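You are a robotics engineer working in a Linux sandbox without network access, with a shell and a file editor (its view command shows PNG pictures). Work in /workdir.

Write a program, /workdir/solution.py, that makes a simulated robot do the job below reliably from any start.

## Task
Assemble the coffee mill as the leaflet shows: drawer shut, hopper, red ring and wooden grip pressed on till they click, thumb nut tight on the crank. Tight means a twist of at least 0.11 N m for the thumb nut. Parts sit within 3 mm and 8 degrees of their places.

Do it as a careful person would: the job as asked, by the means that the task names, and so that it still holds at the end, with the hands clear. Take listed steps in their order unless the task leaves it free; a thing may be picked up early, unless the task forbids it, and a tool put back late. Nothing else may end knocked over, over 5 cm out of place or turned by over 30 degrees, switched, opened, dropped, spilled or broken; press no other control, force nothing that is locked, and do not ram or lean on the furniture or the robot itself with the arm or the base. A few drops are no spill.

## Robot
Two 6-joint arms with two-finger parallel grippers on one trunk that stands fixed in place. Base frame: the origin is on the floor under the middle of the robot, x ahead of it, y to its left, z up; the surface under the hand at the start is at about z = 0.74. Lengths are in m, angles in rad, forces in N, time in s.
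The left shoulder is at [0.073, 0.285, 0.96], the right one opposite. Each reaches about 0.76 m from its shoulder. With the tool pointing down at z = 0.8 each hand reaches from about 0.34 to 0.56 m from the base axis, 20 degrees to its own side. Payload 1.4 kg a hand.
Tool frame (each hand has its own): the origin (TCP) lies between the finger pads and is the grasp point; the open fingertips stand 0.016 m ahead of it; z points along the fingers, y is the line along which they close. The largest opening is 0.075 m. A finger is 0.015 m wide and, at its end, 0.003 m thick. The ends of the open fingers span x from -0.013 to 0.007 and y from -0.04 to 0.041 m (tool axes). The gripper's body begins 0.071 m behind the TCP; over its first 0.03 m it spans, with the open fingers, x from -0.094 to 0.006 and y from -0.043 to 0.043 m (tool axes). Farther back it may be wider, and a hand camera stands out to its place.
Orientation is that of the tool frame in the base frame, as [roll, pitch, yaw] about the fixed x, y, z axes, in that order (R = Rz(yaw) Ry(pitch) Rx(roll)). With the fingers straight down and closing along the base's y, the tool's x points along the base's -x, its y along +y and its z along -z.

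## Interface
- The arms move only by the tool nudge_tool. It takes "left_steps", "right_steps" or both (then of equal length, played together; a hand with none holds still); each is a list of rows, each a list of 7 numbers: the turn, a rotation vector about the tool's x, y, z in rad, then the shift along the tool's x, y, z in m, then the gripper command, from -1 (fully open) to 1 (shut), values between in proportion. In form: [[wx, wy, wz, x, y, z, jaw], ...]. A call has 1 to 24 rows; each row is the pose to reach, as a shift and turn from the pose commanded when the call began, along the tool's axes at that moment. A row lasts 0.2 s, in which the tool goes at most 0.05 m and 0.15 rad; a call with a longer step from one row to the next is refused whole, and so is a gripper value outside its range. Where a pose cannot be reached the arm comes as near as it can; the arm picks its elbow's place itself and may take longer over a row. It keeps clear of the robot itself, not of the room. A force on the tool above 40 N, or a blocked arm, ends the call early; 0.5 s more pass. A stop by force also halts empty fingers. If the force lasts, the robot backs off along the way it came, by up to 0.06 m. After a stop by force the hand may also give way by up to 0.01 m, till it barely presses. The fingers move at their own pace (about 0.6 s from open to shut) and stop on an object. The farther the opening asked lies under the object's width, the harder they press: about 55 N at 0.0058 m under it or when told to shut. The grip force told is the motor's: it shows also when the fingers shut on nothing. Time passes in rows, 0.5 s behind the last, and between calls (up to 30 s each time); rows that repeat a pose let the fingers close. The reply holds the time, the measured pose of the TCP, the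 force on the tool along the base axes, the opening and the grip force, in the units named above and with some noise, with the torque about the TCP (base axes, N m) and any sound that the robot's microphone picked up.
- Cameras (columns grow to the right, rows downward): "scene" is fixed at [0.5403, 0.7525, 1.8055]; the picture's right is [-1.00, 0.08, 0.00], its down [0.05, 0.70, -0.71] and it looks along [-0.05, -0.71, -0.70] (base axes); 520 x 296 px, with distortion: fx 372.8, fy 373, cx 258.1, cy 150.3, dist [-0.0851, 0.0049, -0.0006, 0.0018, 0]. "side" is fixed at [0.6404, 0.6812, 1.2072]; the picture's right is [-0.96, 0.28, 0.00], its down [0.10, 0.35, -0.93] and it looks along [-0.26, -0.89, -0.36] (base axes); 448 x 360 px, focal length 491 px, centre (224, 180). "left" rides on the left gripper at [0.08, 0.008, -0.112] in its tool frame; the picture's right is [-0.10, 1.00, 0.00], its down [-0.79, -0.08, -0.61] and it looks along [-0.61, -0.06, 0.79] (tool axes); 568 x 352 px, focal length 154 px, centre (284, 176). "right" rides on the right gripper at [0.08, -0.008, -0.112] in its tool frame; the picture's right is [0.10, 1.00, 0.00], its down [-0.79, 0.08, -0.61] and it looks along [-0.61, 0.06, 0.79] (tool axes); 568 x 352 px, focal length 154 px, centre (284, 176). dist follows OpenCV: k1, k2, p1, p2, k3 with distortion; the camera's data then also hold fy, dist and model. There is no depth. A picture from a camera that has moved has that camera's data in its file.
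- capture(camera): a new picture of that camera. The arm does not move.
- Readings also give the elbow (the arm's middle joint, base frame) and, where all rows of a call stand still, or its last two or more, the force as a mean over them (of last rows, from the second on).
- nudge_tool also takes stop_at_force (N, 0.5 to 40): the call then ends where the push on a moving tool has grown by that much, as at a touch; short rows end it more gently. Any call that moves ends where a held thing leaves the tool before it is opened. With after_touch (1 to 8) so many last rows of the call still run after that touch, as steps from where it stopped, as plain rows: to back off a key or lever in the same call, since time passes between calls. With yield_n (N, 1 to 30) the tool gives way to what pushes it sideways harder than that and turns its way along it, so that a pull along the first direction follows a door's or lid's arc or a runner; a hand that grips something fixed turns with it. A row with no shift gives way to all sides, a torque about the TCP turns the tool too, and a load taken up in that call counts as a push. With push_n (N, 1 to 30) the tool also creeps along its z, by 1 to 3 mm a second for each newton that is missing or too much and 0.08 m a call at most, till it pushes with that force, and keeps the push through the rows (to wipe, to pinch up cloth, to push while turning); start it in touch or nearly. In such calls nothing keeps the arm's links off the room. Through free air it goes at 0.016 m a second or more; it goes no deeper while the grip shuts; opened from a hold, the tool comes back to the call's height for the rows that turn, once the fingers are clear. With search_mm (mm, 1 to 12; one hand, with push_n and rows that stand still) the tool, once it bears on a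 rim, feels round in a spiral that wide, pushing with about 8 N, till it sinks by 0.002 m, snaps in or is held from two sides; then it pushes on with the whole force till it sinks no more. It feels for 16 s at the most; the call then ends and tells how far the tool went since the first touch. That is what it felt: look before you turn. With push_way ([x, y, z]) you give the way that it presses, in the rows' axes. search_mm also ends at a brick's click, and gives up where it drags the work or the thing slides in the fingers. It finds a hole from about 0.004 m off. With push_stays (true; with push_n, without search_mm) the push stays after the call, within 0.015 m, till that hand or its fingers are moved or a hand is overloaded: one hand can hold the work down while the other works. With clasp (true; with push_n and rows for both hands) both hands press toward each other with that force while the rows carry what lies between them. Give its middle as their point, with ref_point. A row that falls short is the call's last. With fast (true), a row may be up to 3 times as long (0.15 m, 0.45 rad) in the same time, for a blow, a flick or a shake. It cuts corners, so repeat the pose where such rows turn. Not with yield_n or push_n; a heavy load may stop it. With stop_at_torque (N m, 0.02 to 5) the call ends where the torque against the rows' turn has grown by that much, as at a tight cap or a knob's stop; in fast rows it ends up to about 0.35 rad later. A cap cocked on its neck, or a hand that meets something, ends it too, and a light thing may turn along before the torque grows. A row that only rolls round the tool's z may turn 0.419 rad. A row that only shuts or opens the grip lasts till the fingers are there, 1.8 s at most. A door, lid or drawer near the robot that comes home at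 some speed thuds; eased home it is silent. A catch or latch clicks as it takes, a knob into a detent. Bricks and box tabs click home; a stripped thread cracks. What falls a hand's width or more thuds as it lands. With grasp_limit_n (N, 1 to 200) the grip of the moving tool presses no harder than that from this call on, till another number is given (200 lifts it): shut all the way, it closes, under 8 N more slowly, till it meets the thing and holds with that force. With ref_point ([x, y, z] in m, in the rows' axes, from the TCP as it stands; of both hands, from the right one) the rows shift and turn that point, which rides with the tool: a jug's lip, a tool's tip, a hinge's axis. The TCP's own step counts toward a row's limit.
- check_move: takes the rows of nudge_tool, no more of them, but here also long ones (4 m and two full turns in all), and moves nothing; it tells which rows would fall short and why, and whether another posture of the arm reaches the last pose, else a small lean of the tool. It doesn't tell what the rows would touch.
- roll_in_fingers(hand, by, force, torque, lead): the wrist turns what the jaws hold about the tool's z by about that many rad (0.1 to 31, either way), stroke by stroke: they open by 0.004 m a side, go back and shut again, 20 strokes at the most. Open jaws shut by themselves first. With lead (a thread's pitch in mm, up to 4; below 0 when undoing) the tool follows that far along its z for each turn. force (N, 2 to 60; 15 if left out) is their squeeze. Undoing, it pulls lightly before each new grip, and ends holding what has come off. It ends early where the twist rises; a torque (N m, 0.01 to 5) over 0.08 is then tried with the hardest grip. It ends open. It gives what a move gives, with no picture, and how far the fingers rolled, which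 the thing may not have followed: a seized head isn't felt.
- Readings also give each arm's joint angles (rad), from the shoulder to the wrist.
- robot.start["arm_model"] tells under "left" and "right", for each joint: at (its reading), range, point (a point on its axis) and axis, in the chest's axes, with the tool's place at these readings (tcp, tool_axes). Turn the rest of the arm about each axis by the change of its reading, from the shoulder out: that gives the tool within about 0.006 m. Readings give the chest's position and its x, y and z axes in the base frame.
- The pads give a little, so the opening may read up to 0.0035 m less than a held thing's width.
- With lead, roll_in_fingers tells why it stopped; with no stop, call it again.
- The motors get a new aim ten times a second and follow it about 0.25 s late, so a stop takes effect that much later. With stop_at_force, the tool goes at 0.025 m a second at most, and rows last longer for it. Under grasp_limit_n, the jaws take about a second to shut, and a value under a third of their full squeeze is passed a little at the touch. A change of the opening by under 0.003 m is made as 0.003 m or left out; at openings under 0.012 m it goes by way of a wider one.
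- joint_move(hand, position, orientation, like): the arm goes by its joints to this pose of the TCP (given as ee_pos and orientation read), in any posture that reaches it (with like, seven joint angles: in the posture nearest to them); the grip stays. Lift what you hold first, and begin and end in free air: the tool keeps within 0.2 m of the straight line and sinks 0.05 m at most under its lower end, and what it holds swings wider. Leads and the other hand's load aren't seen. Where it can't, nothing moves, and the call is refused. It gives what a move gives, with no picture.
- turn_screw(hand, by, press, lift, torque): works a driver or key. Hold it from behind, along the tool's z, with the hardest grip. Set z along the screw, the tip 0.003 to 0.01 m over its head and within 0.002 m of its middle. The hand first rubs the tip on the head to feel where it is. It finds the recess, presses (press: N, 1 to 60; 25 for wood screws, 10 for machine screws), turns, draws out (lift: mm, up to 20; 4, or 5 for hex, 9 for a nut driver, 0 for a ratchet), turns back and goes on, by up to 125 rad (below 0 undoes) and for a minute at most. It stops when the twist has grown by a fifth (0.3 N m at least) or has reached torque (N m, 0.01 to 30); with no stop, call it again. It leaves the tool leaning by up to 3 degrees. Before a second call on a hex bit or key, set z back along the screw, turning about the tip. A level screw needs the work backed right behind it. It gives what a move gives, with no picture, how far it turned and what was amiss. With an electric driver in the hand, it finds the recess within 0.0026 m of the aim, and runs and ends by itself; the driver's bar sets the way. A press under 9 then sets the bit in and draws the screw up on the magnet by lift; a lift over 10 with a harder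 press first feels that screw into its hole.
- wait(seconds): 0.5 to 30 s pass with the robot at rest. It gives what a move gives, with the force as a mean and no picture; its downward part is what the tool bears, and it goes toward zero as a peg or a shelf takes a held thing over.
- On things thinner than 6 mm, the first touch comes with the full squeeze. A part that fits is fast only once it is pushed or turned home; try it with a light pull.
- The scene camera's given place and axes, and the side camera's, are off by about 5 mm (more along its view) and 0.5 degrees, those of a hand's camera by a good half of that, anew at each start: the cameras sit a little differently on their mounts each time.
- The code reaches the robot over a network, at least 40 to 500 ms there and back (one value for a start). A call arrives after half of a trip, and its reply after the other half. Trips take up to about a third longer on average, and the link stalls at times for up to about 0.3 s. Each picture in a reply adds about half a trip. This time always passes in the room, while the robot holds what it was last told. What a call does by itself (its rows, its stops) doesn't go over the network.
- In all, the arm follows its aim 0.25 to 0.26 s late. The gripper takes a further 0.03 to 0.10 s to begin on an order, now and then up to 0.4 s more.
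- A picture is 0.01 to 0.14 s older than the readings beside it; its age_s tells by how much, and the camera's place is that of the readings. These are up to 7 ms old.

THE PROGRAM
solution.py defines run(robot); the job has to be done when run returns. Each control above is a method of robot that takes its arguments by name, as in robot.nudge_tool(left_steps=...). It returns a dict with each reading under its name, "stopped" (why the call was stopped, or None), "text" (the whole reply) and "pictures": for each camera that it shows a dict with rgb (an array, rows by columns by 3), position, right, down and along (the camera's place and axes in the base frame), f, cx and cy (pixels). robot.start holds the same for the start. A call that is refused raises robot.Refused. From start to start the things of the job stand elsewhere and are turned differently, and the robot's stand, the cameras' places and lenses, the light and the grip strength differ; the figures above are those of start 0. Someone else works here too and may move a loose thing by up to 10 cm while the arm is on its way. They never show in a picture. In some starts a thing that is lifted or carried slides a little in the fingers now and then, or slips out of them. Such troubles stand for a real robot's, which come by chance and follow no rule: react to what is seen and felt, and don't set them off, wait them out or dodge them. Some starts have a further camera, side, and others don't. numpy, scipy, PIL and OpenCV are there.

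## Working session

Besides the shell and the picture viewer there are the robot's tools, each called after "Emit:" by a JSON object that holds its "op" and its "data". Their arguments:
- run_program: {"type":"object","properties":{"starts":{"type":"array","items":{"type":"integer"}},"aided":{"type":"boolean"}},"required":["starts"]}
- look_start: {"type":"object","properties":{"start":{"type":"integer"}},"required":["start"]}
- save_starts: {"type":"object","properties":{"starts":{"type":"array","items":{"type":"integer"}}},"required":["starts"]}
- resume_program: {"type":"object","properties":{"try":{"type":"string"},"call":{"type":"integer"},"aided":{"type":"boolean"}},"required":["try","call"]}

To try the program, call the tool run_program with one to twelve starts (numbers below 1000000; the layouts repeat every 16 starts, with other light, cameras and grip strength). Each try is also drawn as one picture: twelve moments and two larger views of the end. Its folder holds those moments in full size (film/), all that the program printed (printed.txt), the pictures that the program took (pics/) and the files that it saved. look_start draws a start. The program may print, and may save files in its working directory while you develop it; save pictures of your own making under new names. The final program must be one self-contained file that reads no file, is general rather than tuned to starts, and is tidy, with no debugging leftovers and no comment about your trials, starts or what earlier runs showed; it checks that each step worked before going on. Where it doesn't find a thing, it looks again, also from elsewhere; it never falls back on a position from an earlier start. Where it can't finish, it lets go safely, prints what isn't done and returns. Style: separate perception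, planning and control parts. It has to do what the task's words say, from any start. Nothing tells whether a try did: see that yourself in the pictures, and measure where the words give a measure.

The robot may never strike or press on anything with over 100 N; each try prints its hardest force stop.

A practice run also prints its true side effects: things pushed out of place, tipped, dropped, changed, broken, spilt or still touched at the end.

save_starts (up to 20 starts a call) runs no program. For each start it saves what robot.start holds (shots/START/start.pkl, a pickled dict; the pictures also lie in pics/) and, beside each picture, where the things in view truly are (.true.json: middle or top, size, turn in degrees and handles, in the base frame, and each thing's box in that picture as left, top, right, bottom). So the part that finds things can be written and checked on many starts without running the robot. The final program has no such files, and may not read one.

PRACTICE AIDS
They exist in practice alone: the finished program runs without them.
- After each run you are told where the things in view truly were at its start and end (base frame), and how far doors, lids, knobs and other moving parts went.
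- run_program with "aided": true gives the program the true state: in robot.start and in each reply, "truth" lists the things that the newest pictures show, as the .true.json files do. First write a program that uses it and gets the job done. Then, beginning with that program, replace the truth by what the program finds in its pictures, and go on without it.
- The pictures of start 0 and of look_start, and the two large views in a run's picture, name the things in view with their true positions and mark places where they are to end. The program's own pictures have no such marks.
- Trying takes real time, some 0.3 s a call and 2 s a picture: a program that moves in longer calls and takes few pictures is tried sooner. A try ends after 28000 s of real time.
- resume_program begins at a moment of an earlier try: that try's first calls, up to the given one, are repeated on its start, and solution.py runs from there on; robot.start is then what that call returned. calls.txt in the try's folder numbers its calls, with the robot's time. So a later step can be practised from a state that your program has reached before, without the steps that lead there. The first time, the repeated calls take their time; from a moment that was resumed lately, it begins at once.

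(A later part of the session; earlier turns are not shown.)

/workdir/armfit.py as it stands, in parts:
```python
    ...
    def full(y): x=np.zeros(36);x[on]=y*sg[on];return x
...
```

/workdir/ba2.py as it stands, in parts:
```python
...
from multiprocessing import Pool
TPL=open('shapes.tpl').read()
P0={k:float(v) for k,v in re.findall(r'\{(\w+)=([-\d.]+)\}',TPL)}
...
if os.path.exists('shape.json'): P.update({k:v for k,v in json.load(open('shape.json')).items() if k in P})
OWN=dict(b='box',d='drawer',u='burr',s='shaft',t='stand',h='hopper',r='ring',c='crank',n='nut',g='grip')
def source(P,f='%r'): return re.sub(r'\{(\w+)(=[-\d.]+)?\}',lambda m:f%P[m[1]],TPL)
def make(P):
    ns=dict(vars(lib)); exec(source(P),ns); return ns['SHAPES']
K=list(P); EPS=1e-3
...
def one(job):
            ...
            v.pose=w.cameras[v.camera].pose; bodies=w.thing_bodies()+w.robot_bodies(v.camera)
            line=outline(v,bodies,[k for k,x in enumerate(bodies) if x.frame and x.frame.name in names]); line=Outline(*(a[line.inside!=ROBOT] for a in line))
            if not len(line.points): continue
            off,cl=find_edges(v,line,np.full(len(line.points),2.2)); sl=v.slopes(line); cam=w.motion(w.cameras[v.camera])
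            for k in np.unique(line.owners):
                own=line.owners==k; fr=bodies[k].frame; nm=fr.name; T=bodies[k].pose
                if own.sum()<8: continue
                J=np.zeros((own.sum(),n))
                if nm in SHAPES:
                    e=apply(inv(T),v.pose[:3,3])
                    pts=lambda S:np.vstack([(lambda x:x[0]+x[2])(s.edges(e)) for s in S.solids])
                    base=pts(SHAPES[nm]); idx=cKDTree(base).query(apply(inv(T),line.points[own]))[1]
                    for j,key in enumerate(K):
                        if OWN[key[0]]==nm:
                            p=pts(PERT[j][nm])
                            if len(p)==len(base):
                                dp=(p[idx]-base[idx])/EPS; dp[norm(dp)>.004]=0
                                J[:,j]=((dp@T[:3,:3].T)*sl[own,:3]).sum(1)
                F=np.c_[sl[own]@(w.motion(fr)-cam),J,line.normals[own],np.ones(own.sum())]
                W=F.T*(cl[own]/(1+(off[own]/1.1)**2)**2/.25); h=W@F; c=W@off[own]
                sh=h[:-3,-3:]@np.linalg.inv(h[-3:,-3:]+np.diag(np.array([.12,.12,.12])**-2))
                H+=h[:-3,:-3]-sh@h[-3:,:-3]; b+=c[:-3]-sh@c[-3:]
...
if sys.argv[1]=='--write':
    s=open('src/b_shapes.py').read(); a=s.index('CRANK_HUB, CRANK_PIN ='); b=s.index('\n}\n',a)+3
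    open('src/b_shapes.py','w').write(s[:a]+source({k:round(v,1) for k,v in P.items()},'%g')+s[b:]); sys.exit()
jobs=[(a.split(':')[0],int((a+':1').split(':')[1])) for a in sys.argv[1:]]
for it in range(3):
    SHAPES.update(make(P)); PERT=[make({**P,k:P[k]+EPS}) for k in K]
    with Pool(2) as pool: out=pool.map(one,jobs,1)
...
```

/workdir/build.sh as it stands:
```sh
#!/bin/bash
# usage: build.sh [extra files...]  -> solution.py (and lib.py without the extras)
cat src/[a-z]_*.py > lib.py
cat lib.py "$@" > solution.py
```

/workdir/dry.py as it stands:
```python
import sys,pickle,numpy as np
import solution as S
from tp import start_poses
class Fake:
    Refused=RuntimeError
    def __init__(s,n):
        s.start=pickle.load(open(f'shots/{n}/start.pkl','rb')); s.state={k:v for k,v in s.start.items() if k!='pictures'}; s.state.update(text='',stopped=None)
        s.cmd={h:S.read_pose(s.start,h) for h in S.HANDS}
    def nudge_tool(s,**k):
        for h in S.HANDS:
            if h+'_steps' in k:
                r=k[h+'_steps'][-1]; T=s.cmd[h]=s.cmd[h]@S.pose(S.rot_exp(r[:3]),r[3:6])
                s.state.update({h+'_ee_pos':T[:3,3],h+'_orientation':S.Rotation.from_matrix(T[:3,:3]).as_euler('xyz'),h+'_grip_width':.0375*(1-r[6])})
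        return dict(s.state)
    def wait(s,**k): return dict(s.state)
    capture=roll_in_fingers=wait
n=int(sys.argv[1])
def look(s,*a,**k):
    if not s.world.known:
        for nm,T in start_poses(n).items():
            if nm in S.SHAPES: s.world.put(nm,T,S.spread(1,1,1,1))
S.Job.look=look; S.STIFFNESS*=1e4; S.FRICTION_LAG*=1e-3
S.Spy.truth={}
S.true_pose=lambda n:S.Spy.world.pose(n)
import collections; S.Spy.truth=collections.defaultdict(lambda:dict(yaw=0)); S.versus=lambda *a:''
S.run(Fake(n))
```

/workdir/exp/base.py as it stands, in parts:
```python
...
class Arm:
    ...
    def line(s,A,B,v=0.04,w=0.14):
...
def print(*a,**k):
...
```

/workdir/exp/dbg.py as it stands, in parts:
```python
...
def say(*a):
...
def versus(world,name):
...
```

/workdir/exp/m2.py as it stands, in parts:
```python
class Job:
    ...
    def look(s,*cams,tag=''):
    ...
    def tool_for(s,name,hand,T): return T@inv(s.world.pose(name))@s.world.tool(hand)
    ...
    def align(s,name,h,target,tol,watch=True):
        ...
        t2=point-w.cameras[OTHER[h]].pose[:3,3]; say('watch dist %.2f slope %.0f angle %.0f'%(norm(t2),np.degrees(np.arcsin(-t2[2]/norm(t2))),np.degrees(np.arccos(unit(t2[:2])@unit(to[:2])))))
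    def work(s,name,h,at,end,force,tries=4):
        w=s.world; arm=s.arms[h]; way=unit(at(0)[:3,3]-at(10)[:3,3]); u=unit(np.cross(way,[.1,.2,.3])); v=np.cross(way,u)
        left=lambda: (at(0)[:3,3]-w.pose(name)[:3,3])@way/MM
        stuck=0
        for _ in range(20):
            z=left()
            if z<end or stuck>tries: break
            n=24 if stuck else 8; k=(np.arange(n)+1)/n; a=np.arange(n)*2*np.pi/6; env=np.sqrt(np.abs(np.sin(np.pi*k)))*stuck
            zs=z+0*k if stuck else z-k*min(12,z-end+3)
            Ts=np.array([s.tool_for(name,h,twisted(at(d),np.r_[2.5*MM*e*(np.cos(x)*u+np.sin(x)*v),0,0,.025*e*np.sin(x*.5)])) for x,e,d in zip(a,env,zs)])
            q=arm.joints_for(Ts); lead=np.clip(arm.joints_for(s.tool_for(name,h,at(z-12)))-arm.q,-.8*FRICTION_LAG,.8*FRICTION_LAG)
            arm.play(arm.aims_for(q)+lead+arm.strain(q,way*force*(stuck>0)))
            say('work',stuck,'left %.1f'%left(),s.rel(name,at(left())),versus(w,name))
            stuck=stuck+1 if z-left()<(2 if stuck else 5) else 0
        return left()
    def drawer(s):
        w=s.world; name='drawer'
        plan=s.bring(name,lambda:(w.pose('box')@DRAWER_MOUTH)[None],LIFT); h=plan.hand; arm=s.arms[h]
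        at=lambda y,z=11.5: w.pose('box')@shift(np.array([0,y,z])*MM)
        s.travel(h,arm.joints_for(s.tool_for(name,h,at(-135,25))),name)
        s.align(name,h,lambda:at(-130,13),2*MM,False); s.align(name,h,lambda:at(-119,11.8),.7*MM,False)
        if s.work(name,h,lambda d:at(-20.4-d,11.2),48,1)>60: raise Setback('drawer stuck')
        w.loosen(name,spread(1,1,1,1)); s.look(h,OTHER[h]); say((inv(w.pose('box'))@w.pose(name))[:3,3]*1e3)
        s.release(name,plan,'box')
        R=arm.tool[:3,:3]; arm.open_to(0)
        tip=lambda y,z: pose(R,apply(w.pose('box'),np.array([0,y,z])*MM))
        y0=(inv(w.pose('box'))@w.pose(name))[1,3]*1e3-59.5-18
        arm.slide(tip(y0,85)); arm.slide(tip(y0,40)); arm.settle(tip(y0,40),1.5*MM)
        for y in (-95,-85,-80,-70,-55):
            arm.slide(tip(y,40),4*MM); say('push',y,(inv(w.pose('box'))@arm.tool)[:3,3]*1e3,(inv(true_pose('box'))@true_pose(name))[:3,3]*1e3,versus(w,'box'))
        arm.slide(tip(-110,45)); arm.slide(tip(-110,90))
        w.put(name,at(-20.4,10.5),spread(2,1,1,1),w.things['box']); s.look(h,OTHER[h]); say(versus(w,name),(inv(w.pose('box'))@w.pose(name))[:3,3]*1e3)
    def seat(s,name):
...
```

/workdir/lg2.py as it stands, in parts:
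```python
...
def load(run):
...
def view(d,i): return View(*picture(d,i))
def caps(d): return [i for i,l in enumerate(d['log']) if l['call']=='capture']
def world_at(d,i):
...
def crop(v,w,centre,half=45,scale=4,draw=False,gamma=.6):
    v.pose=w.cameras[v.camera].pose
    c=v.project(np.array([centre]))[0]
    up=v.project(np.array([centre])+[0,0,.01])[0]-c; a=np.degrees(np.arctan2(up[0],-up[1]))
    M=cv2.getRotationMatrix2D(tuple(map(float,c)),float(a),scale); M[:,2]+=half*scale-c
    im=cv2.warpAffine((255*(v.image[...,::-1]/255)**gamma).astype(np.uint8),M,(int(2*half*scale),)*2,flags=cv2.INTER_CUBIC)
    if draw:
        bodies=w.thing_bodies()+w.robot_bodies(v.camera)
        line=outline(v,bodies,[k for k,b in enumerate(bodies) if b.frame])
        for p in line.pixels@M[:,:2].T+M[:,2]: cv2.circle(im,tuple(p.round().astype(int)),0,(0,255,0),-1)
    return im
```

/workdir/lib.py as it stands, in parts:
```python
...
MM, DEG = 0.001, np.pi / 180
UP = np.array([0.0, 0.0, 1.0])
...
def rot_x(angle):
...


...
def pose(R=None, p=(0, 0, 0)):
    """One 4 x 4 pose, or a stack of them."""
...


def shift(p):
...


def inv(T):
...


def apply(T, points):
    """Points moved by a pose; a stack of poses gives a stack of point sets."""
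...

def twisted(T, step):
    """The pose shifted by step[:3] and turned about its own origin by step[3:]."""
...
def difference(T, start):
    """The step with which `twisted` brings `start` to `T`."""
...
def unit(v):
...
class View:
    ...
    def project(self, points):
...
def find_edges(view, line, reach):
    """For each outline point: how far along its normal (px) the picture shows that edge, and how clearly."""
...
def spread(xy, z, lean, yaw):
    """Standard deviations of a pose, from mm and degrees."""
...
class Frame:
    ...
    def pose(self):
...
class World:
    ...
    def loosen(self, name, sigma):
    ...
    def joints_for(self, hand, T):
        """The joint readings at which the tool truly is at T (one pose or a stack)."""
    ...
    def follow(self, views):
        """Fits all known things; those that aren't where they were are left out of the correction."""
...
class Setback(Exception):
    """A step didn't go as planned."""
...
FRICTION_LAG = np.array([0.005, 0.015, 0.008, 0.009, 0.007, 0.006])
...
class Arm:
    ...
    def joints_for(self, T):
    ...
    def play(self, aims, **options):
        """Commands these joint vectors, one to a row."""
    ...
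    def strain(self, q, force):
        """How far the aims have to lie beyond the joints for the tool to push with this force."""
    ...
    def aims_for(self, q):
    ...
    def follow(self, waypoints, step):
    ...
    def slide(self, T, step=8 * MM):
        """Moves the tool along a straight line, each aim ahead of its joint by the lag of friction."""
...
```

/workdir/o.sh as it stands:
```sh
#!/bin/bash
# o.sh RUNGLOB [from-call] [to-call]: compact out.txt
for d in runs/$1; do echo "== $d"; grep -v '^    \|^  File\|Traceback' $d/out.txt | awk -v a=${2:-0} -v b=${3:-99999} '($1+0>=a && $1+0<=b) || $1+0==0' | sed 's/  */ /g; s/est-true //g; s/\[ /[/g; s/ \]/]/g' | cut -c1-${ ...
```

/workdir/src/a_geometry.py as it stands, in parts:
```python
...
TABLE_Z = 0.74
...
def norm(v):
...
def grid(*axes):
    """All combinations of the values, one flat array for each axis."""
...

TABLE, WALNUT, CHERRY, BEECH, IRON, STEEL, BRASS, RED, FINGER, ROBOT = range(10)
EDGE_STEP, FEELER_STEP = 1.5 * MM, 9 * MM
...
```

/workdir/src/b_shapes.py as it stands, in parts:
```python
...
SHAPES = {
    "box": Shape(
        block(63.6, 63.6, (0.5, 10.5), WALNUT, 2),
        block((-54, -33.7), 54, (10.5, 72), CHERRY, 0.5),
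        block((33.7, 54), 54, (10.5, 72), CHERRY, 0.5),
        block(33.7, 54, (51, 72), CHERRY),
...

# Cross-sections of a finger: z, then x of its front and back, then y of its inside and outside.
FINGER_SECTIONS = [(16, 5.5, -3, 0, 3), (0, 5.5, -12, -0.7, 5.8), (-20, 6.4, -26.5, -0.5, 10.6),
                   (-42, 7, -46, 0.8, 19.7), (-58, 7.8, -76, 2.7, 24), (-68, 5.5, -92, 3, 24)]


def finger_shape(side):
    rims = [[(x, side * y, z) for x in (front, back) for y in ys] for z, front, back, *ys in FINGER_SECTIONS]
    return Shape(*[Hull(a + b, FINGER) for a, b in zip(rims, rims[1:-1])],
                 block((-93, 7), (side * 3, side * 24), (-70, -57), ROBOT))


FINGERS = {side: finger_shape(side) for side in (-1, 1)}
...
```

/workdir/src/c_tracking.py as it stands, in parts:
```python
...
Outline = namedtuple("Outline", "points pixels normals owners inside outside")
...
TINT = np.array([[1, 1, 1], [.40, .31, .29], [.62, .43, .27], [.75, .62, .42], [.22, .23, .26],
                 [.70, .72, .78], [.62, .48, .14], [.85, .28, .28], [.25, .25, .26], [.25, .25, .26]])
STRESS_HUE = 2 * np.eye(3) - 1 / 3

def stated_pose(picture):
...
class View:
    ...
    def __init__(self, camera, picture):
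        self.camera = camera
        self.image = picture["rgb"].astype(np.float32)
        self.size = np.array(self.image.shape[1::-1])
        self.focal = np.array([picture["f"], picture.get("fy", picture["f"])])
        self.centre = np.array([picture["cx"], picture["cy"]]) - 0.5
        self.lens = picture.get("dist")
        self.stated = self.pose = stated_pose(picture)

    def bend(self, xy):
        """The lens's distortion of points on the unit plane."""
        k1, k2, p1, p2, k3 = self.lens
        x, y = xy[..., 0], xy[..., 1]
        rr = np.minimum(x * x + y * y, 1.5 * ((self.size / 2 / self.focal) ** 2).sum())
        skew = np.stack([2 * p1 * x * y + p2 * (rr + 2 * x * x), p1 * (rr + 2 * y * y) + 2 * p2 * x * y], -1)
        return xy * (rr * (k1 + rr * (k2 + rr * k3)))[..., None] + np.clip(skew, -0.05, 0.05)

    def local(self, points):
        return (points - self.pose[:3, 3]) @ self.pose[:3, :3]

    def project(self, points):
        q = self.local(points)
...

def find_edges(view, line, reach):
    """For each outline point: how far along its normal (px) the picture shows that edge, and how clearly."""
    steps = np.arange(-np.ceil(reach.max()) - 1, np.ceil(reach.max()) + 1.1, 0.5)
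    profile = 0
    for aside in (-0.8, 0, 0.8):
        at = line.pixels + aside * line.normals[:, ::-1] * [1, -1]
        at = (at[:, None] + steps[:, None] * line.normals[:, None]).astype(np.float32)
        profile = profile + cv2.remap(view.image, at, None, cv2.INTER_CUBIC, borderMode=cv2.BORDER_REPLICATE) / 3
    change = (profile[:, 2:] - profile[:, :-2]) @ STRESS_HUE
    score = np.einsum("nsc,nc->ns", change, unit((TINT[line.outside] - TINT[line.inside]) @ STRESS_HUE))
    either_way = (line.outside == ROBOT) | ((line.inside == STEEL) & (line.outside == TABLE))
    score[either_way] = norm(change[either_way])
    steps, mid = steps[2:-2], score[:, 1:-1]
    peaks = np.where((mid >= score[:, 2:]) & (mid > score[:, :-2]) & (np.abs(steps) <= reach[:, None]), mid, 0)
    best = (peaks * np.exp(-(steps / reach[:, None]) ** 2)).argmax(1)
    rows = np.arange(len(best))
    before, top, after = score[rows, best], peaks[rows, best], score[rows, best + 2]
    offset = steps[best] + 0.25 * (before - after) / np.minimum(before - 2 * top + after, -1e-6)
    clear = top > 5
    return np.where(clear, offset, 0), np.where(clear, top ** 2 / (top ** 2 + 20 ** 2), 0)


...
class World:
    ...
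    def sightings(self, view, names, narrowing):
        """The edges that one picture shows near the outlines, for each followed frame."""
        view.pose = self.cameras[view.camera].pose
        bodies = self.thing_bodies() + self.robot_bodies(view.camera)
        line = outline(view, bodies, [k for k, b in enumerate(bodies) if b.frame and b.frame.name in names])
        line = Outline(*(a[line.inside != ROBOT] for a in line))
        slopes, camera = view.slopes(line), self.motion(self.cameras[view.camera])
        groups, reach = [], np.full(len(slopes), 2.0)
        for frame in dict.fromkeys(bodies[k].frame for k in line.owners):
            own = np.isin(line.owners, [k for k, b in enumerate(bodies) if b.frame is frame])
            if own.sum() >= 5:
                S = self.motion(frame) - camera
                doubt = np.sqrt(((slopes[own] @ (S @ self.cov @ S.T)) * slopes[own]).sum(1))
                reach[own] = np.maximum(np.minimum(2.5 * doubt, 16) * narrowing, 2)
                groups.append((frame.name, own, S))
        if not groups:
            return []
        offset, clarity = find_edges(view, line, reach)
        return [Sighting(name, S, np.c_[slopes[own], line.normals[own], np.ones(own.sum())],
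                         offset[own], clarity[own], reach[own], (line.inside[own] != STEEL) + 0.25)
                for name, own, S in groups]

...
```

```bash
cd /workdir; python3 - <<'E'
import json
s=open('shapes.tpl').read().replace('{d_z0=0.5}','0').replace('{d_z0}','0').replace('{d_pz0=0.5}','0.3'); open('shapes.tpl','w').write(s)
p='exp/m2.py'; s=open(p).read()
a=s.index("    def work("); b=s.index("    def drawer(")
s=s[:a]+'''    def work(s,name,h,at,end,force,tries=4,swing=(2.5,2.5,0,0,0,25),pivot=(0,0,0),down=0):
        w=s.world; arm=s.arms[h]; way=unit(at(0)[:3,3]-at(10)[:3,3]); P=shift(np.array(pivot)*MM)
        left=lambda: (at(0)[:3,3]-w.pose(name)[:3,3])@way/MM
        stuck=0
        for _ in range(20):
            z=left()
            if z<end or stuck>tries: break
            n=24 if stuck else 8; k=np.arange(n)+1; env=np.sqrt(np.abs(np.sin(np.pi*k/n)))*stuck
            wave=np.sin(2*np.pi*k[:,None]/[6,6,5,9,11,12]+[np.pi/2,0,0,0,0,0])*swing*MM*env[:,None]
            zs=z+0*k if stuck else z-k/n*min(12,z-end+3)
            Ts=np.array([s.tool_for(name,h,at(d)@twisted(P,x)@inv(P)) for x,d in zip(wave,zs)])
            q=arm.joints_for(Ts); lead=np.clip(arm.joints_for(s.tool_for(name,h,at(z-12)))-arm.q,-.8*FRICTION_LAG,.8*FRICTION_LAG)
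            arm.play(arm.aims_for(q)+lead*(stuck==0)+arm.strain(q,(way*force-down*UP)*(stuck>0)))
            say('work',stuck,'left %.1f'%left(),difference(inv(at(left()))@w.pose(name)@P,P)*1e3,versus(w,name))
            stuck=stuck+1 if z-left()<(2 if stuck else 6) else 0
        return left()
'''+s[b:]
s=s.replace("at(-119,11.8),.7*MM","at(-117,10.6),1*MM").replace("at(-20.4-d,11.2),48,1)","at(-21-d,10),48,1,4,(2,0,0,0,30,10),(0,59,0),1)").replace("at(-20.4,10.5)","at(-21,9.6)")
s=s.replace(">60: raise Setback('drawer stuck')",">60: s.look(h); raise Setback('drawer stuck')")
open(p,'w').write(s)
E
python3 ba2.py --write; ./build.sh exp/dbg.py exp/m2.py; timeout 200 python3 dry.py 10; tail -2 out.txt; cat > t4.py <<'E'
from lg2 import *
for run in ('010_start10','012_start10'):
  d=load(run)
  for i in [c for c in caps(d) if d['log'][c]['args']['camera']=='left'][-3:]:
    w=world_at(d,i); w.loosen('drawer',spread(2,2,2,2)); m=w.follow([view(d,i)]); print(i,difference(inv(w.pose('box'))@w.pose('drawer'),np.eye(4))*1e3,round(m['drawer'],2),round(m['left'],2),[(t['foot_top_z'],t['tilt']) for t in d['log'][i]['reply']['truth'] if 'drawer' in t['name']])
E
python3 t4.py
```

```text
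204 wall 18 cpu 19
67 [  -1.38 -129.92   13.36    9.91    6.03   -5.72] 0.69 0.58 [([0.752, 0.798], 1)]
69 [  -1.21 -129.71   13.48    9.89    5.21   -5.01] 0.68 0.59 [([0.752, 0.798], 1)]
72 [   0.46 -119.04   12.93    8.56    2.36   -9.47] 0.69 0.58 [([0.752, 0.798], 0)]
68 [  -0.78 -118.25   12.49    6.05   15.88    3.98] 0.65 0.53 [([0.75, 0.798], 2)]
74 [  -0.02 -117.32   12.45    5.94   11.79    1.12] 0.65 0.57 [([0.75, 0.798], 1)]
80 [   0.13 -117.51   12.45    8.92   14.95    0.36] 0.66 0.54 [([0.75, 0.798], 1)]
```

Emit:
{"op": "run_program", "data": {"starts": [10], "aided": true}}

```text
start 10: the program ran to its end; ended at 208 s after 90 calls; force stops 0; side effects: mill drawer is still touched; picture: runs/013_start10/film.png
truly, at the start (base frame, m): mill box middle [0.56, -0.125, 0.788], turned -154.0 degrees; grounds drawer middle [0.548, 0.047, 0.762], turned -102.0 degrees; ring burr middle [0.454, 0.274, 0.75], turned 26.0 degrees; burr shaft middle [0.571, 0.18, 0.807], turned -56.0 degrees; crank middle [0.321, -0.292, 0.752], turned -64.0 degrees; bean hopper middle [0.367, -0.149, 0.77], turned -149.0 degrees; grind ring middle [0.427, -0.292, 0.747], turned -83.0 degrees; thumb nut middle [0.493, -0.253, 0.749], turned 135.0 degrees; wooden grip middle [0.598, -0.326, 0.758], turned 41.0 degrees; shaft block middle [0.571, 0.18, 0.751], turned -56.0 degrees
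truly, at the end (base frame, m): mill box middle [0.301, 0.001, 0.788], turned -180.0 degrees; grounds drawer middle [0.303, 0.126, 0.769], turned -180.0 degrees; ring burr middle [0.454, 0.274, 0.75], turned 26.0 degrees; burr shaft middle [0.571, 0.18, 0.807], turned -56.0 degrees; crank middle [0.321, -0.292, 0.752], turned -64.0 degrees; bean hopper middle [0.367, -0.149, 0.77], turned -149.0 degrees; grind ring middle [0.427, -0.292, 0.747], turned -83.0 degrees; thumb nut middle [0.493, -0.253, 0.749], turned 135.0 degrees; wooden grip middle [0.598, -0.326, 0.758], turned 41.0 degrees; shaft block middle [0.571, 0.18, 0.751], turned -56.0 degrees
```

```bash
cd /workdir; ./o.sh '013*' 55 | grep -v 'look \|lift err\|droop' | cut -c1-150 | head -80
```

```text
== runs/013_start10
 60 aligned 1 [0.6 0.7 -0.5 3.1 -1.8 2.9] drawer [-0.6 0.7 0.9] yaw 0 tilt 0/1 foot 11
 84 aligned 3 [-2.4 8.1 -1.1 33.9 6.3 -0.1] drawer [-1.5 0.1 0.9] yaw 0 tilt 2/3 foot 6
 85 work 0 left 103.6 [2.3 -0. -3.4 -40.7 -2. 0.3] drawer [-1.5 -0.5 0.4] yaw 0 tilt 2/3 foot 5
 86 work 1 left 104.0 [1.6 -0. -1.3 -9.2 -9.1 2.9] drawer [-0.9 0.6 0.7] yaw 0 tilt 1/1 foot 7
 87 work 2 left 103.8 [1.3 -0. -1.2 -2. -4.4 1.7] drawer [-1.6 0.6 1.4] yaw 0 tilt 0/1 foot 7
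 88 work 3 left 103.3 [-1.4 -0. -0.8 0.1 6.5 3.1] drawer [-1.2 0.1 0.6] yaw 0 tilt 0/1 foot 7
 89 work 4 left 103.2 [-1.5 -0. -2.8 -2.8 13.7 5.6] drawer [-1.4 -0. 0.8] yaw 1 tilt 1/1 foot 5
<run_path>.Setback: drawer stuck

 90 wall 219 cpu 9
```

```bash
cd /workdir; python3 - <<'E'
s=open('lg2.py').read()
s=s.replace("        for p in line.pixels@M[:,:2].T+M[:,2]: cv2.circle(im,tuple(p.round().astype(int)),0,(0,255,0),-1)\n",'''        if len(line.pixels):
          off,cl=find_edges(v,line,np.full(len(line.pixels),2.5)); f=lambda p:tuple((M[:,:2]@p+M[:,2]).round().astype(int))
          for p,n,o,c in zip(line.pixels,line.normals,off,cl):
            if draw>1 and c>.15: cv2.line(im,f(p),f(p+n*o*3),(0,0,255))
            cv2.circle(im,f(p),1 if scale>3 else 0,(0,255,0) if c>.15 else (255,0,0),-1)
''')
open('lg2.py','w').write(s)
E
cat > t3.py <<'E'
from lg2 import *
d=load('012_start10'); i=80
w=world_at(d,i); v=view(d,i); w.loosen('drawer',spread(2,2,2,2)); w.follow([v])
cv2.imwrite('v/a.png',crop(v,w,apply(w.pose('box'),[0,-.085,.04]),125,4,2)[100:-130])
E
python3 t3.py
```

```text
(no output)
```

View /workdir/v/a.png

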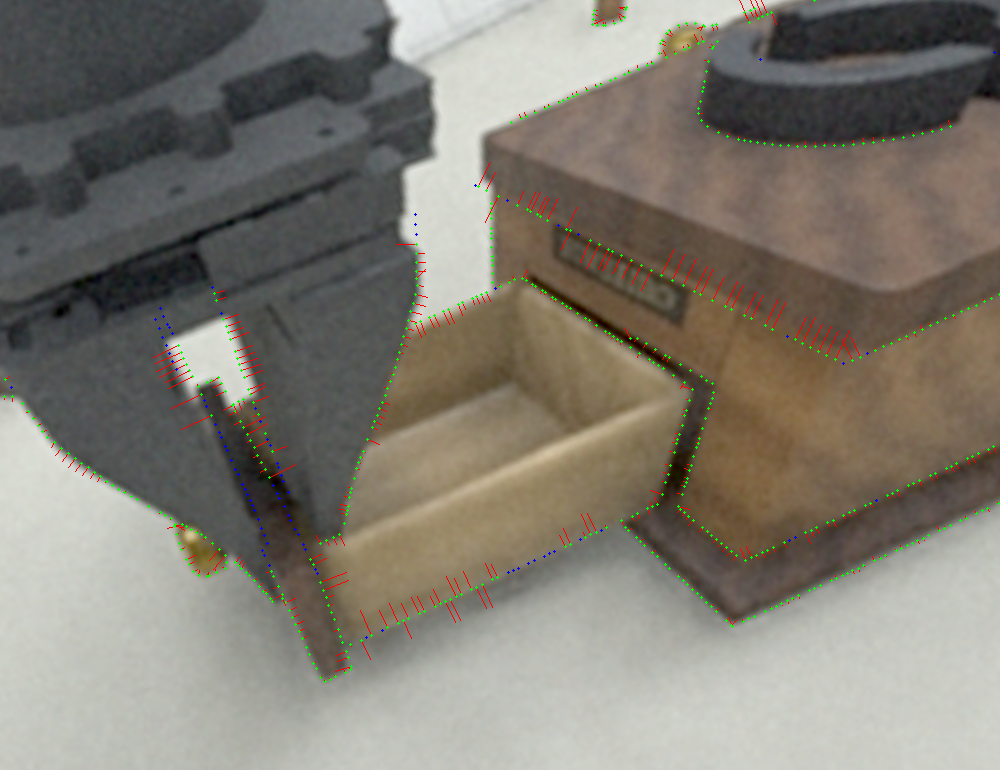

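```bash
cd /workdir; cat > t4.py <<'E'
from lg2 import *
np.set_printoptions(precision=0)
d=load('012_start10'); i=80
w=world_at(d,i); v=view(d,i); w.loosen('drawer',spread(2,2,2,2)); w.follow([v]); v.pose=w.cameras['left'].pose
def prof(T,a,b):
    P=v.project(apply(T,np.linspace(a,b,30)*MM)); n=unit(P[-1]-P[0])[::-1]*[-1,1]
    at=(P[:,None]+np.arange(-5,5.1,1)[:,None]*n).astype(np.float32)
    p=cv2.remap(v.image,at,None,cv2.INTER_CUBIC).mean(0); print('lum',p.mean(1),'r-b',p[:,0]-p[:,2])
D,B=w.pose('drawer'),w.pose('box'); sx=np.sign(apply(inv(D),v.pose[:3,3])[0])
prof(D,[sx*31.7,-25,0],[sx*31.7,35,0]); prof(D,[-sx*31.7,20,39],[-sx*31.7,45,39]); prof(B,[sx*30,-57.7,71],[sx*52,-57.7,71]); prof(B,[sx*57.7,-50,71],[sx*57.7,-25,71]); prof(B,[sx*63.8,-55,0.5],[sx*63.8,0,0.5]);  prof(B,[-sx*57.7,-55,84],[-sx*57.7,0,84])
E
python3 t4.py
```

```text
lum [73. 69. 68. 70. 73. 68. 61. 63. 68. 72. 77.] r-b [41. 39. 38. 35. 29. 19. 11.  6.  5.  5.  5.]
lum [129. 134. 140. 147. 153. 148. 118.  83.  63.  57.  57.] r-b [ 6.  6.  6.  7. 11. 19. 30. 37. 41. 41. 40.]
lum [36. 35. 39. 46. 47. 45. 45. 46. 47. 50. 51.] r-b [24. 26. 31. 39. 42. 44. 44. 45. 46. 48. 49.]
lum [40. 40. 39. 37. 44. 58. 62. 62. 62. 64. 64.] r-b [21. 20. 20. 22. 27. 34. 40. 43. 44. 44. 44.]
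lum [ 40.  36.  33.  40.  65.  99. 115. 119. 125. 133. 140.] r-b [14. 15. 15. 11.  8.  6.  6.  6.  6.  7.  7.]
lum [196. 196. 195. 199. 196. 153.  90.  67.  71.  71.  70.] r-b [ 9.  9.  9.  9. 10. 13. 19. 24. 26. 26. 26.]
```

```bash
cd /workdir; python3 - <<'E'
p='src/c_tracking.py'; s=open(p).read()
old=s[s.index("    change = (profile[:, 2:]"):s.index("    steps, mid = steps[2:-2]")]
new='''    score = likeness(profile[:, 2:] - profile[:, :-2], line.inside, line.outside)
'''
s=s.replace(old,new)
s=s.replace('''def find_edges(''','''def likeness(change, inside, outside):
    """How strongly changes of colour speak for an edge between two materials; shadows may undo all but the hue."""
    expected = TINT[outside] - TINT[inside]
    tinge = expected - expected.mean(1, keepdims=True)
    plain = np.einsum("nsc,nc->ns", change @ STRESS_HUE, unit(expected @ STRESS_HUE))
    hue = 2 * np.maximum(np.einsum("nsc,nc->ns", change, unit(tinge) * (norm(tinge) > 0.12)[:, None]), 0)
    shaded = np.hypot(hue, np.minimum(np.abs(change.sum(-1)) / np.sqrt(3), 1.5 * hue))
    either_way = (outside == ROBOT) | ((inside == STEEL) & (outside == TABLE))
    return np.where(either_way[:, None], norm(change @ STRESS_HUE), np.maximum(plain, shaded))


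def find_edges(''')
s=s.replace('''        self.stated = self.pose = stated_pose(picture)
''','''        self.pose = stated_pose(picture)
        self.image *= WHITE / self.table_colour()

    def table_colour(self):
        pixels = np.c_[tuple(grid(np.arange(0, self.size[0], 6), np.arange(0, self.size[1], 6)))]
        working = (np.abs(self.on_plane(pixels, TABLE_Z)[:, :2] - [0.47, 0]) < [0.22, 0.45]).all(1)
        colours = self.image[tuple((pixels[working] if working.sum() > 150 else pixels).T[::-1])]
        return np.median(colours[colours.sum(1) >= 0.7 * np.percentile(colours.sum(1), 85)], axis=0) + 1

    def on_plane(self, pixels, height):
        """Where the rays through these pixels come down to that height; far away if they don't."""
        rays, eye = self.rays(pixels), self.pose[:3, 3]
        return eye + rays * ((height - eye[2]) / np.minimum(rays[:, 2:], -0.01))
''')
s=s.replace("STRESS_HUE = ","WHITE = 180.0\nSTRESS_HUE = ",1)
s=s.replace("[.25, .25, .26], [.25, .25, .26]])","[.25, .25, .26], [.25, .25, .26],\n                 [.40, .31, .29]])")
s=s.replace("        line = Outline(*(a[line.inside != ROBOT] for a in line))","        unsure = (line.inside == ROBOT) | ((line.inside == LID) & (line.outside == CHERRY))\n        line = Outline(*(a[~unsure] for a in line))")
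open(p,'w').write(s)
p='src/a_geometry.py'; s=open(p).read()
s=s.replace("FINGER, ROBOT = range(10)","FINGER, ROBOT, LID = range(11)")
open(p,'w').write(s)
s=open('shapes.tpl').read().replace("({b_z1}, {b_z2=84.5}), WALNUT","({b_z1}, {b_z2=84.5}), LID").replace('{b_z1=72}','72').replace('{b_z1}','72')
s+='''
# Cross-sections of a finger: z, then x of its front and back, then y of its inside and outside.
FINGER_SECTIONS = [(16, 5.5, -3, {f_i0=0}, {f_o0=3}), (0, {f_f1=5.5}, -{f_b1=12}, {f_i1=-0.7}, {f_o1=5.8}), (-20, {f_f2=6.4}, -{f_b2=26.5}, {f_i2=-0.5}, {f_o2=10.6}),
                   (-42, {f_f3=7}, -{f_b3=46}, {f_i3=0.8}, {f_o3=19.7}), (-58, {f_f4=7.8}, -76, {f_i4=2.7}, {f_o4=24})]
'''
open('shapes.tpl','w').write(s)
s=open('src/b_shapes.py').read().replace("zip(rims, rims[1:-1])","zip(rims, rims[1:])"); open('src/b_shapes.py','w').write(s)
s=open('ba2.py').read()
s=s.replace("g='grip')","g='grip',f='finger')").replace("return ns['SHAPES']","lib.FINGER_SECTIONS=ns['FINGER_SECTIONS']; return {**ns['SHAPES'],**{s:finger_shape(s) for s in (-1,1)}}")
s=s.replace("                if nm in SHAPES:\n","                sk=nm if nm in SHAPES else (-1 if bodies[k].shape is FINGERS[-1] else 1)\n                if 1:\n")
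s=s.replace("base=pts(SHAPES[nm]); idx=cKDTree(base).query(apply(inv(T),line.points[own]))[1]","base=apply(inv(T),line.points[own])")
a=s.index("                        if OWN[key[0]]==nm:"); b=s.index("                F=np.c_")
s=s[:a]+'''                        if OWN[key[0]]==(nm if nm in SHAPES else 'finger'):
                            p=pts(PERT[j][sk]); dp=(p[cKDTree(p).query(base)[1]]-base)/EPS; dp[norm(dp)>.004]=0
                            J[:,j]=((dp@T[:3,:3].T)*sl[own,:3]).sum(1)
'''+s[b:]
s=s.replace("SHAPES.update(make(P));","M=make(P); SHAPES.update({k:M[k] for k in SHAPES}); FINGERS.update({k:M[k] for k in FINGERS});")
s=s.replace("b=s.index('\\n}\\n',a)+3","b=s.index('\\n\\ndef finger_shape')")
open('ba2.py','w').write(s)
E
python3 ba2.py --write; ./build.sh exp/dbg.py exp/m2.py
export OMP_NUM_THREADS=1 OPENBLAS_NUM_THREADS=1; time timeout 570 python3 ba2.py 009_start2:3 008_start8 008_start10 010_start10 010_start2 012_start10 013_start10 | sed 's/±0\.[0-9]//g'
```

```text
{'box': 0.327, 'drawer': 0.375, 'burr': 0.261, 'shaft': 0.267, 'stand': 0.193, 'hopper': 0.184, 'ring': 0.173, 'crank': 0.176, 'nut': 0.209, 'grip': 0.182, 'left': 0.436, 'right': 0.408}
{'box': 0.329, 'drawer': 0.37, 'burr': 0.26, 'shaft': 0.269, 'stand': 0.186, 'hopper': 0.185, 'ring': 0.178, 'crank': 0.177, 'nut': 0.208, 'grip': 0.184, 'left': 0.382, 'right': 0.331}
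{'box': 0.33, 'drawer': 0.372, 'burr': 0.259, 'shaft': 0.27, 'stand': 0.19, 'hopper': 0.184, 'ring': 0.178, 'crank': 0.178, 'nut': 0.208, 'grip': 0.185, 'left': 0.351, 'right': 0.312}
c_hub=34.4(+0.2) c_pin=35.7(-0.1) b_pl=63.7(+0.1) b_plz=9.8(-0.7) b_bev=2.3(+0.3) b_w=54.0(+0.0) b_op=33.2(-0.5) b_opz=50.3(-0.7) b_top=58.0(-0.0) b_z2=84.4(-0.1) b_ci=19.9(-0.1) b_co=27.4(-0.0) b_z3=95.9(-0.1) b_slot=11.0(+0.0±1.0) d_w=31.7(-0.3) d_y1=32.8(-0.8) d_y2=59.2(-0.3) d_z=39.6(+0.6) d_pw=38.3(-0.7) d_y0=41.0(+0.0) d_pz=45.4(+0.4) d_k=59.8(+0.3) d_kr0=7.3(-0.3) d_kr=8.6(-0.2) d_k2=52.4(+0.4) d_kn=3.7(+0.9) d_k3=48.9(-0.1) d_kz=24.9(+0.4) u_i=13.6(-0.1) u_r=18.8(-0.0) u_z=19.9(-0.1) u_l=25.6(-0.4) u_lw=3.9(+0.0) u_lz=9.6(+0.6) s_r=3.9(-0.1) s_z1=19.2(-0.3) s_c1=12.2(-0.3) s_c2=4.9(-0.1) s_z2=46.1(+0.1) s_z3=99.8(+0.4) s_sq=2.6(-0.2) s_z4=110.5(+0.5) s_t=2.2(-0.3) s_z5=123.4(-0.1) t_w=27.3(-0.7) t_z=24.1(+1.1) h_r0=30.7(+0.0) h_r1=29.6(-0.8) h_z1=20.6(-0.9) h_r2=45.8(+0.2) h_z2=51.5(+0.5) h_r3=42.6(+0.6) h_z3=52.6(+0.4) h_bl=44.5(-0.1) h_bw=4.6(-0.1) h_bz0=51.8(-0.2) h_bz1=56.2(+0.0) h_hr=8.8(+0.1) h_hz0=48.0(-0.0) h_hz1=61.1(+0.1) r_i=4.3(+0.0±1.0) r_o=14.9(+0.4) r_z=13.0(-0.3) c_r=9.0(-0.3) c_z=10.0(-0.5) c_r2=7.8(-0.2) c_w=5.6(-0.1) c_z0=3.7(-0.3) c_z1=8.6(-1.1) c_pr=2.9(-0.1) c_pz=23.5(-0.5) n_r=11.8(+0.1) n_z1=11.6(-0.8) n_r2=9.9(-0.5) n_z2=18.6(+0.1) g_r=10.8(+0.0) g_z1=15.7(+0.2) g_r2=14.8(-0.1) g_z2=24.0(-0.5) g_r3=13.9(-0.0) g_z3=36.3(+1.0) f_i0=0.4(+0.4) f_o0=3.1(+0.1) f_f1=5.9(+0.4) f_b1=13.7(+1.7) f_i1=-0.4(+0.3) f_o1=5.3(-0.5) f_f2=7.4(+1.0) f_b2=31.3(+4.8) f_i2=0.8(+1.3) f_o2=9.6(-1.0) f_f3=6.7(-0.3) f_b3=48.8(+2.8) f_i3=1.7(+0.9) f_o3=19.8(+0.1) f_f4=8.3(+0.5) f_i4=2.3(-0.4±1.0) f_o4=24.3(+0.3)
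real	1m29.443s
user	2m23.047s
sys	0m1.508s
```

```bash
cd /workdir; python3 - <<'E'
p='exp/m2.py'; s=open(p).read()
s=s.replace("s.align(name,h,lambda:at(-130,13),2*MM,False); s.align(name,h,lambda:at(-117,10.6),1*MM,False)","s.align(name,h,lambda:at(-130,16),3*MM,False); s.align(name,h,lambda:at(-119,15),1*MM,False); arm.slide(s.tool_for(name,h,at(-116,9)@pose(rot_x(-.015))),2*MM)")
s=s.replace("at(-21-d,10),48","at(-21-d,10)@pose(rot_x(-.015*(d>85))),48")
open(p,'w').write(s)
E
python3 ba2.py --write; ./build.sh exp/dbg.py exp/m2.py; timeout 200 python3 dry.py 10; tail -1 out.txt
```

```text
221 wall 16 cpu 17
```

Emit:
{"op": "run_program", "data": {"starts": [10], "aided": true}}

```text
start 10: the program ran to its end; ended at 878 s after 385 calls; force stops 0; side effects: none; picture: runs/014_start10/film.png
truly, at the start (base frame, m): mill box middle [0.56, -0.125, 0.788], turned -154.0 degrees; grounds drawer middle [0.548, 0.047, 0.762], turned -102.0 degrees; ring burr middle [0.454, 0.274, 0.75], turned 26.0 degrees; burr shaft middle [0.571, 0.18, 0.807], turned -56.0 degrees; crank middle [0.321, -0.292, 0.752], turned -64.0 degrees; bean hopper middle [0.367, -0.149, 0.77], turned -149.0 degrees; grind ring middle [0.427, -0.292, 0.747], turned -83.0 degrees; thumb nut middle [0.493, -0.253, 0.749], turned 135.0 degrees; wooden grip middle [0.598, -0.326, 0.758], turned 41.0 degrees; shaft block middle [0.571, 0.18, 0.751], turned -56.0 degrees
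truly, at the end (base frame, m): mill box middle [0.299, 0.003, 0.788], turned 165.0 degrees; grounds drawer middle [0.304, 0.023, 0.772], turned 165.0 degrees; ring burr middle [0.3, 0.003, 0.834], turned -14.0 degrees; burr shaft middle [0.3, 0.004, 0.86], turned -158.0 degrees; crank middle [0.332, 0.017, 0.907], turned 22.0 degrees; bean hopper middle [0.299, 0.003, 0.855], turned 176.0 degrees; grind ring middle [0.3, 0.004, 0.893], turned -86.0 degrees; thumb nut middle [0.3, 0.004, 0.924], turned 51.0 degrees; wooden grip middle [0.598, -0.326, 0.758], turned 41.0 degrees; shaft block middle [0.568, 0.18, 0.751], turned -56.0 degrees
```

```bash
cd /workdir; ./o.sh '014*' 55 | grep -v 'look \|lift err\|droop' | cut -c1-140 | head -70
```

```text
== runs/014_start10
 61 aligned 1 [-0.9 0.5 -0.9 0.2 2.7 -0.5] drawer [-1.6 1.5 0.9] yaw -0 tilt 0/1 foot 14
 65 aligned 1 [-0.6 -0.1 -0.3 1.8 2.9 0.5] drawer [-1.9 1.1 0.5] yaw -0 tilt 0/1 foot 13
 67 work 0 left 93.3 [-0.6 -0. 1.5 -10.2 -6.3 13.3] drawer [-2.7 -0.8 -0.] yaw -1 tilt 2/2 foot 10
 68 work 1 left 94.1 [0.1 -0. 1.8 0.3 -11.1 0.3] drawer [-2.3 0.1 0.6] yaw -0 tilt 1/1 foot 10
 69 work 2 left 90.5 [0.1 -0. 1.6 16.3 -0.5 -6.4] drawer [-1. 1. 0.5] yaw 0 tilt 0/0 foot 10
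 70 work 0 left 80.0 [-0.4 -0. 0.9 -6.6 0.8 -0.6] drawer [-1.5 0.6 1.1] yaw -0 tilt 0/0 foot 10
 71 work 0 left 68.8 [-0.4 -0. 0.9 -0.4 1.7 -1.3] drawer [-1.3 0.9 0.7] yaw 0 tilt 0/0 foot 10
 72 work 0 left 57.2 [-0. -0. 0.6 -0.3 -4.1 -1.2] drawer [-1.4 0.7 0.5] yaw 0 tilt 0/0 foot 10
 73 work 0 left 45.8 [-0.3 -0. 0.7 0.9 1. -1.5] drawer [-1.1 0.7 0.4] yaw 0 tilt 0/0 foot 10
 75 [-0.3 -65.1 9.3]
 79 drawer [-0.7 -0.1 -2.7] yaw 3 tilt 0/6 foot 4
 83 push -95 [-0. -98. 40.1] [0.3 -32. 10.] box [-0.8 -1.5 0.1] yaw 0 tilt 0/0 foot 0
 84 push -85 [-0.3 -87.5 41.] [-0.4 -21.8 10.] box [-0.8 -1.5 0.1] yaw 0 tilt 0/0 foot 0
 85 push -80 [-0.3 -85.9 41.1] [0.1 -19.6 10.] box [-0.8 -1.5 0.1] yaw 0 tilt 0/0 foot 0
 86 push -70 [-0.1 -85. 41.3] [0.1 -19.6 10.] box [-0.8 -1.5 0.1] yaw 0 tilt 0/0 foot 0
 87 push -55 [-0.4 -84.1 41.3] [0.1 -19.6 10.] box [-0.8 -1.5 0.1] yaw 0 tilt 0/0 foot 0
 91 drawer [-0.1 -0.1 -0.1] yaw 0 tilt 1/0 foot 10 [-0.4 -20.5 9.1]
 91 PICK burr left cost 0.0 tilt 12 width 38 goal [298.3 2.7 824.7] yaw -15
101 width 36.0 burr [-1.6 2.2 -0.] yaw 0 tilt 0/0 foot 0
107 watch dist 0.27 slope 29 angle 81
127 aligned 3 [0.2 -0.5 -0.4 -2.5 -1.5 -1.1] burr [-1.4 -0.6 0.2] yaw -1 tilt 0/1 foot 101
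128 work 0 left 5.5 [0. -0.1 0. -6.3 -4.5 1.4] burr [-1.6 -0.1 -0.9] yaw -1 tilt 0/1 foot 90
129 work 0 left -0.2 [0.4 -0.8 -0. -2.9 -1.9 0.9] burr [-1.4 -0.9 -0.5] yaw -1 tilt 0/1 foot 84
135 burr [-1.2 -0.7 0.6] yaw -1 tilt 0/0 foot 84
136 SEATED burr [-0.6 0.4 84.1] {'name': 'ring burr', 'centre': [0.3, 0.003, 0.834], 'size': [0.052, 0.037, 0.02], 'yaw': -14.0, 'tilt': 0, 
136 PICK shaft left cost 0.1 tilt 18 width 8 goal [298.5 3. 802.2] yaw -105
147 width 6.9 shaft [1.3 1.7 -0.3] yaw 0 tilt 0/0 foot 5
152 watch dist 0.27 slope 29 angle 96
157 aligned 1 [-0.1 0.6 0.5 -1.3 -4.8 1.5] shaft [-1.8 -1.2 0.4] yaw -1 tilt 0/1 foot 112
174 aligned 3 [-0.2 -0.1 -0. 2.7 1.1 -4.] shaft [-1.4 -1.1 0.9] yaw -1 tilt 0/1 foot 89
175 work 0 left 18.0 [1.3 0.9 0. 5.2 -5.8 -1.7] shaft [-1. -0.9 -0.1] yaw -1 tilt 0/1 foot 80
176 work 0 left 7.4 [0.6 0.6 0. 1.3 -1.2 0.9] shaft [-1. -0.5 0.4] yaw -1 tilt 0/1 foot 69
177 work 0 left -3.8 [0.4 0.4 -0. -0.7 -2.8 0.6] shaft [-0.9 -1.2 0.1] yaw -1 tilt 0/1 foot 58
178 work 0 left -4.3 [0.5 0.6 -0. 0.6 -1.5 1.3] shaft [-0.8 -0.4 -0.4] yaw -1 tilt 0/1 foot 58
179 work 1 left -4.0 [-0.1 0.9 -0. 4.2 -0.3 -2.4] shaft [-0.7 -0.8 -0.1] yaw -1 tilt 0/1 foot 58
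180 work 2 left -4.0 [0.7 0.4 -0. 2.2 -1.7 -11.9] shaft [-1.3 -0.4 -0.] yaw -1 tilt 0/1 foot 58
181 work 3 left -3.9 [-0.2 1.1 -0. 2.2 -1.9 -6.9] shaft [-0.3 0.3 0.1] yaw -0 tilt 0/1 foot 58
187 shaft [-0.7 -1.5 0.8] yaw -0 tilt 0/0 foot 58
188 SEATED shaft [0.3 1. 59.2] {'name': 'burr shaft', 'centre': [0.299, 0.004, 0.86], 'size': [0.025, 0.025, 0.124], 'yaw': -105.0, 'tilt': 
188 PICK hopper right cost 0.1 tilt 12 width 17 goal [298.7 3.2 824.8] yaw 165
199 width 17.2 hopper [-1.6 -1.5 -0.6] yaw -16 tilt 0/1 foot 0
204 watch dist 0.27 slope 18 angle 91
209 aligned 1 [-1.1 1.1 -0.7 4. 9.6 6.6] hopper [-1.4 -0.1 0.6] yaw -15 tilt 1/0 foot 191
229 aligned 3 [0.2 -0.5 -0.2 0.4 0.8 -3.2] hopper [-0.3 -0.7 0.1] yaw -10 tilt 0/1 foot 143
230 work 0 left 51.3 [0. -1.6 0. -6.1 3.2 2.9] hopper [-1.3 0.1 0.6] yaw -10 tilt 0/1 foot 135
231 work 0 left 41.6 [-1.5 -1.2 0. -4.7 1.7 -0.3] hopper [0.2 -0.6 -0.1] yaw -10 tilt 0/1 foot 126
232 work 0 left 32.0 [-0.1 -1.6 0. -8.3 4.9 1.3] hopper [-1.2 0.1 0.3] yaw -10 tilt 1/1 foot 116
233 work 0 left 21.0 [-0.4 -0.9 0. -3. 1.8 0.4] hopper [-0.9 -0.5 0.3] yaw -10 tilt 0/1 foot 105
234 work 0 left 10.4 [-0.6 -1.2 0. -2.3 2.2 0.3] hopper [-1.5 0.4 -0.3] yaw -10 tilt 0/1 foot 94
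235 work 0 left 0.9 [-0.2 -0.6 0. -0.9 -1.5 0.2] hopper [-1. -0.1 0.3] yaw -11 tilt 0/1 foot 85
236 work 0 left -0.4 [-0.1 -0.9 -0. -2.6 0. 1.5] hopper [-1. 0.2 -1.1] yaw -11 tilt 0/1 foot 85
237 work 1 left 0.6 [0.8 -0.6 0. -4.6 -0.4 -2.1] hopper [-0.9 0.1 -0.1] yaw -10 tilt 0/0 foot 85
238 work 2 left 0.9 [0.5 0.2 0. 0.7 1.9 -3.2] hopper [-0.9 0.4 0.2] yaw -10 tilt 0/1 foot 85
239 work 3 left 0.9 [-0.5 -0.1 0. 0.5 2.1 -8.1] hopper [-0.8 -0.6 0.2] yaw -10 tilt 0/1 foot 85
240 press 4 [0.2 -0.2 0.4 -3. -1.9 -3.5] hopper [-1.1 -0.7 -0.3] yaw -10 tilt 0/1 foot 85 [-0.6, 0.8, 1.1]
241 press 8 [0.1 -0.3 -0.5 -3. -1.8 -1.5] hopper [-1.2 -0.8 -1.2] yaw -11 tilt 0/1 foot 85 [0.9, 0.6, 6.2]
242 press 12 [-0.4 -0.9 -1.3 -5.2 -0.1 -2.] hopper [-0.7 -1.3 -2.] yaw -11 tilt 0/1 foot 85 [0.3, 0.7, 9.0]
243 press 16 [-0.9 -1.3 -2.1 -8.3 1.5 -1.6] hopper [-1.2 -1.7 -2.8] yaw -11 tilt 1/1 foot 84 [0.3, -1.0, 12.9]
244 >> heard: snap
244 press 20 [-1.2 -2.3 -3.7 -12.4 3.9 -3.4] hopper [-1.3 -2.5 -3.4] yaw -11 tilt 1/0 foot 84 [-0.8, -1.0, 14.1]
245 press 25 [-1.2 -3. -4.6 -14.3 3.6 -3.8] hopper [-1.4 -3.1 -4.3] yaw -11 tilt 1/0 foot 84 [0.4, 0.3, 21.1]
246 press 30 [-2.6 -5.6 -6.7 -22.8 9.5 -5.4] hopper [-2.6 -5.5 -6.4] yaw -11 tilt 1/0 foot 84 [-0.8, 0.2, 22.4]
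253 hopper [-0.8 -0.7 0.5] yaw -1 tilt 0/0 foot 84
254 SEATED hopper [0.4 -0.1 84.3] {'name': 'bean hopper', 'centre': [0.299, 0.004, 0.855], 'size': [0.09, 0.089, 0.061], 'yaw': 176.0, 'tilt
254 PICK ring right cost 0.0 tilt 12 width 29 goal [298.5 3.1 882.5] yaw -31
264 width 26.7 ring [-1.2 -0.1 -0.5] yaw 0 tilt 0/0 foot 0
270 watch dist 0.28 slope 17 angle 94
285 aligned 2 [-0.1 0.2 0.7 -1.6 3.7 7.4] ring [-0.6 -0.5 0.6] yaw -0 tilt 0/0 foot 188
286 work 0 left 34.3 [-0.5 0.9 0. 2.9 0.4 3.7] ring [-1.4 0.2 0.2] yaw -0 tilt 0/1 foot 176
```

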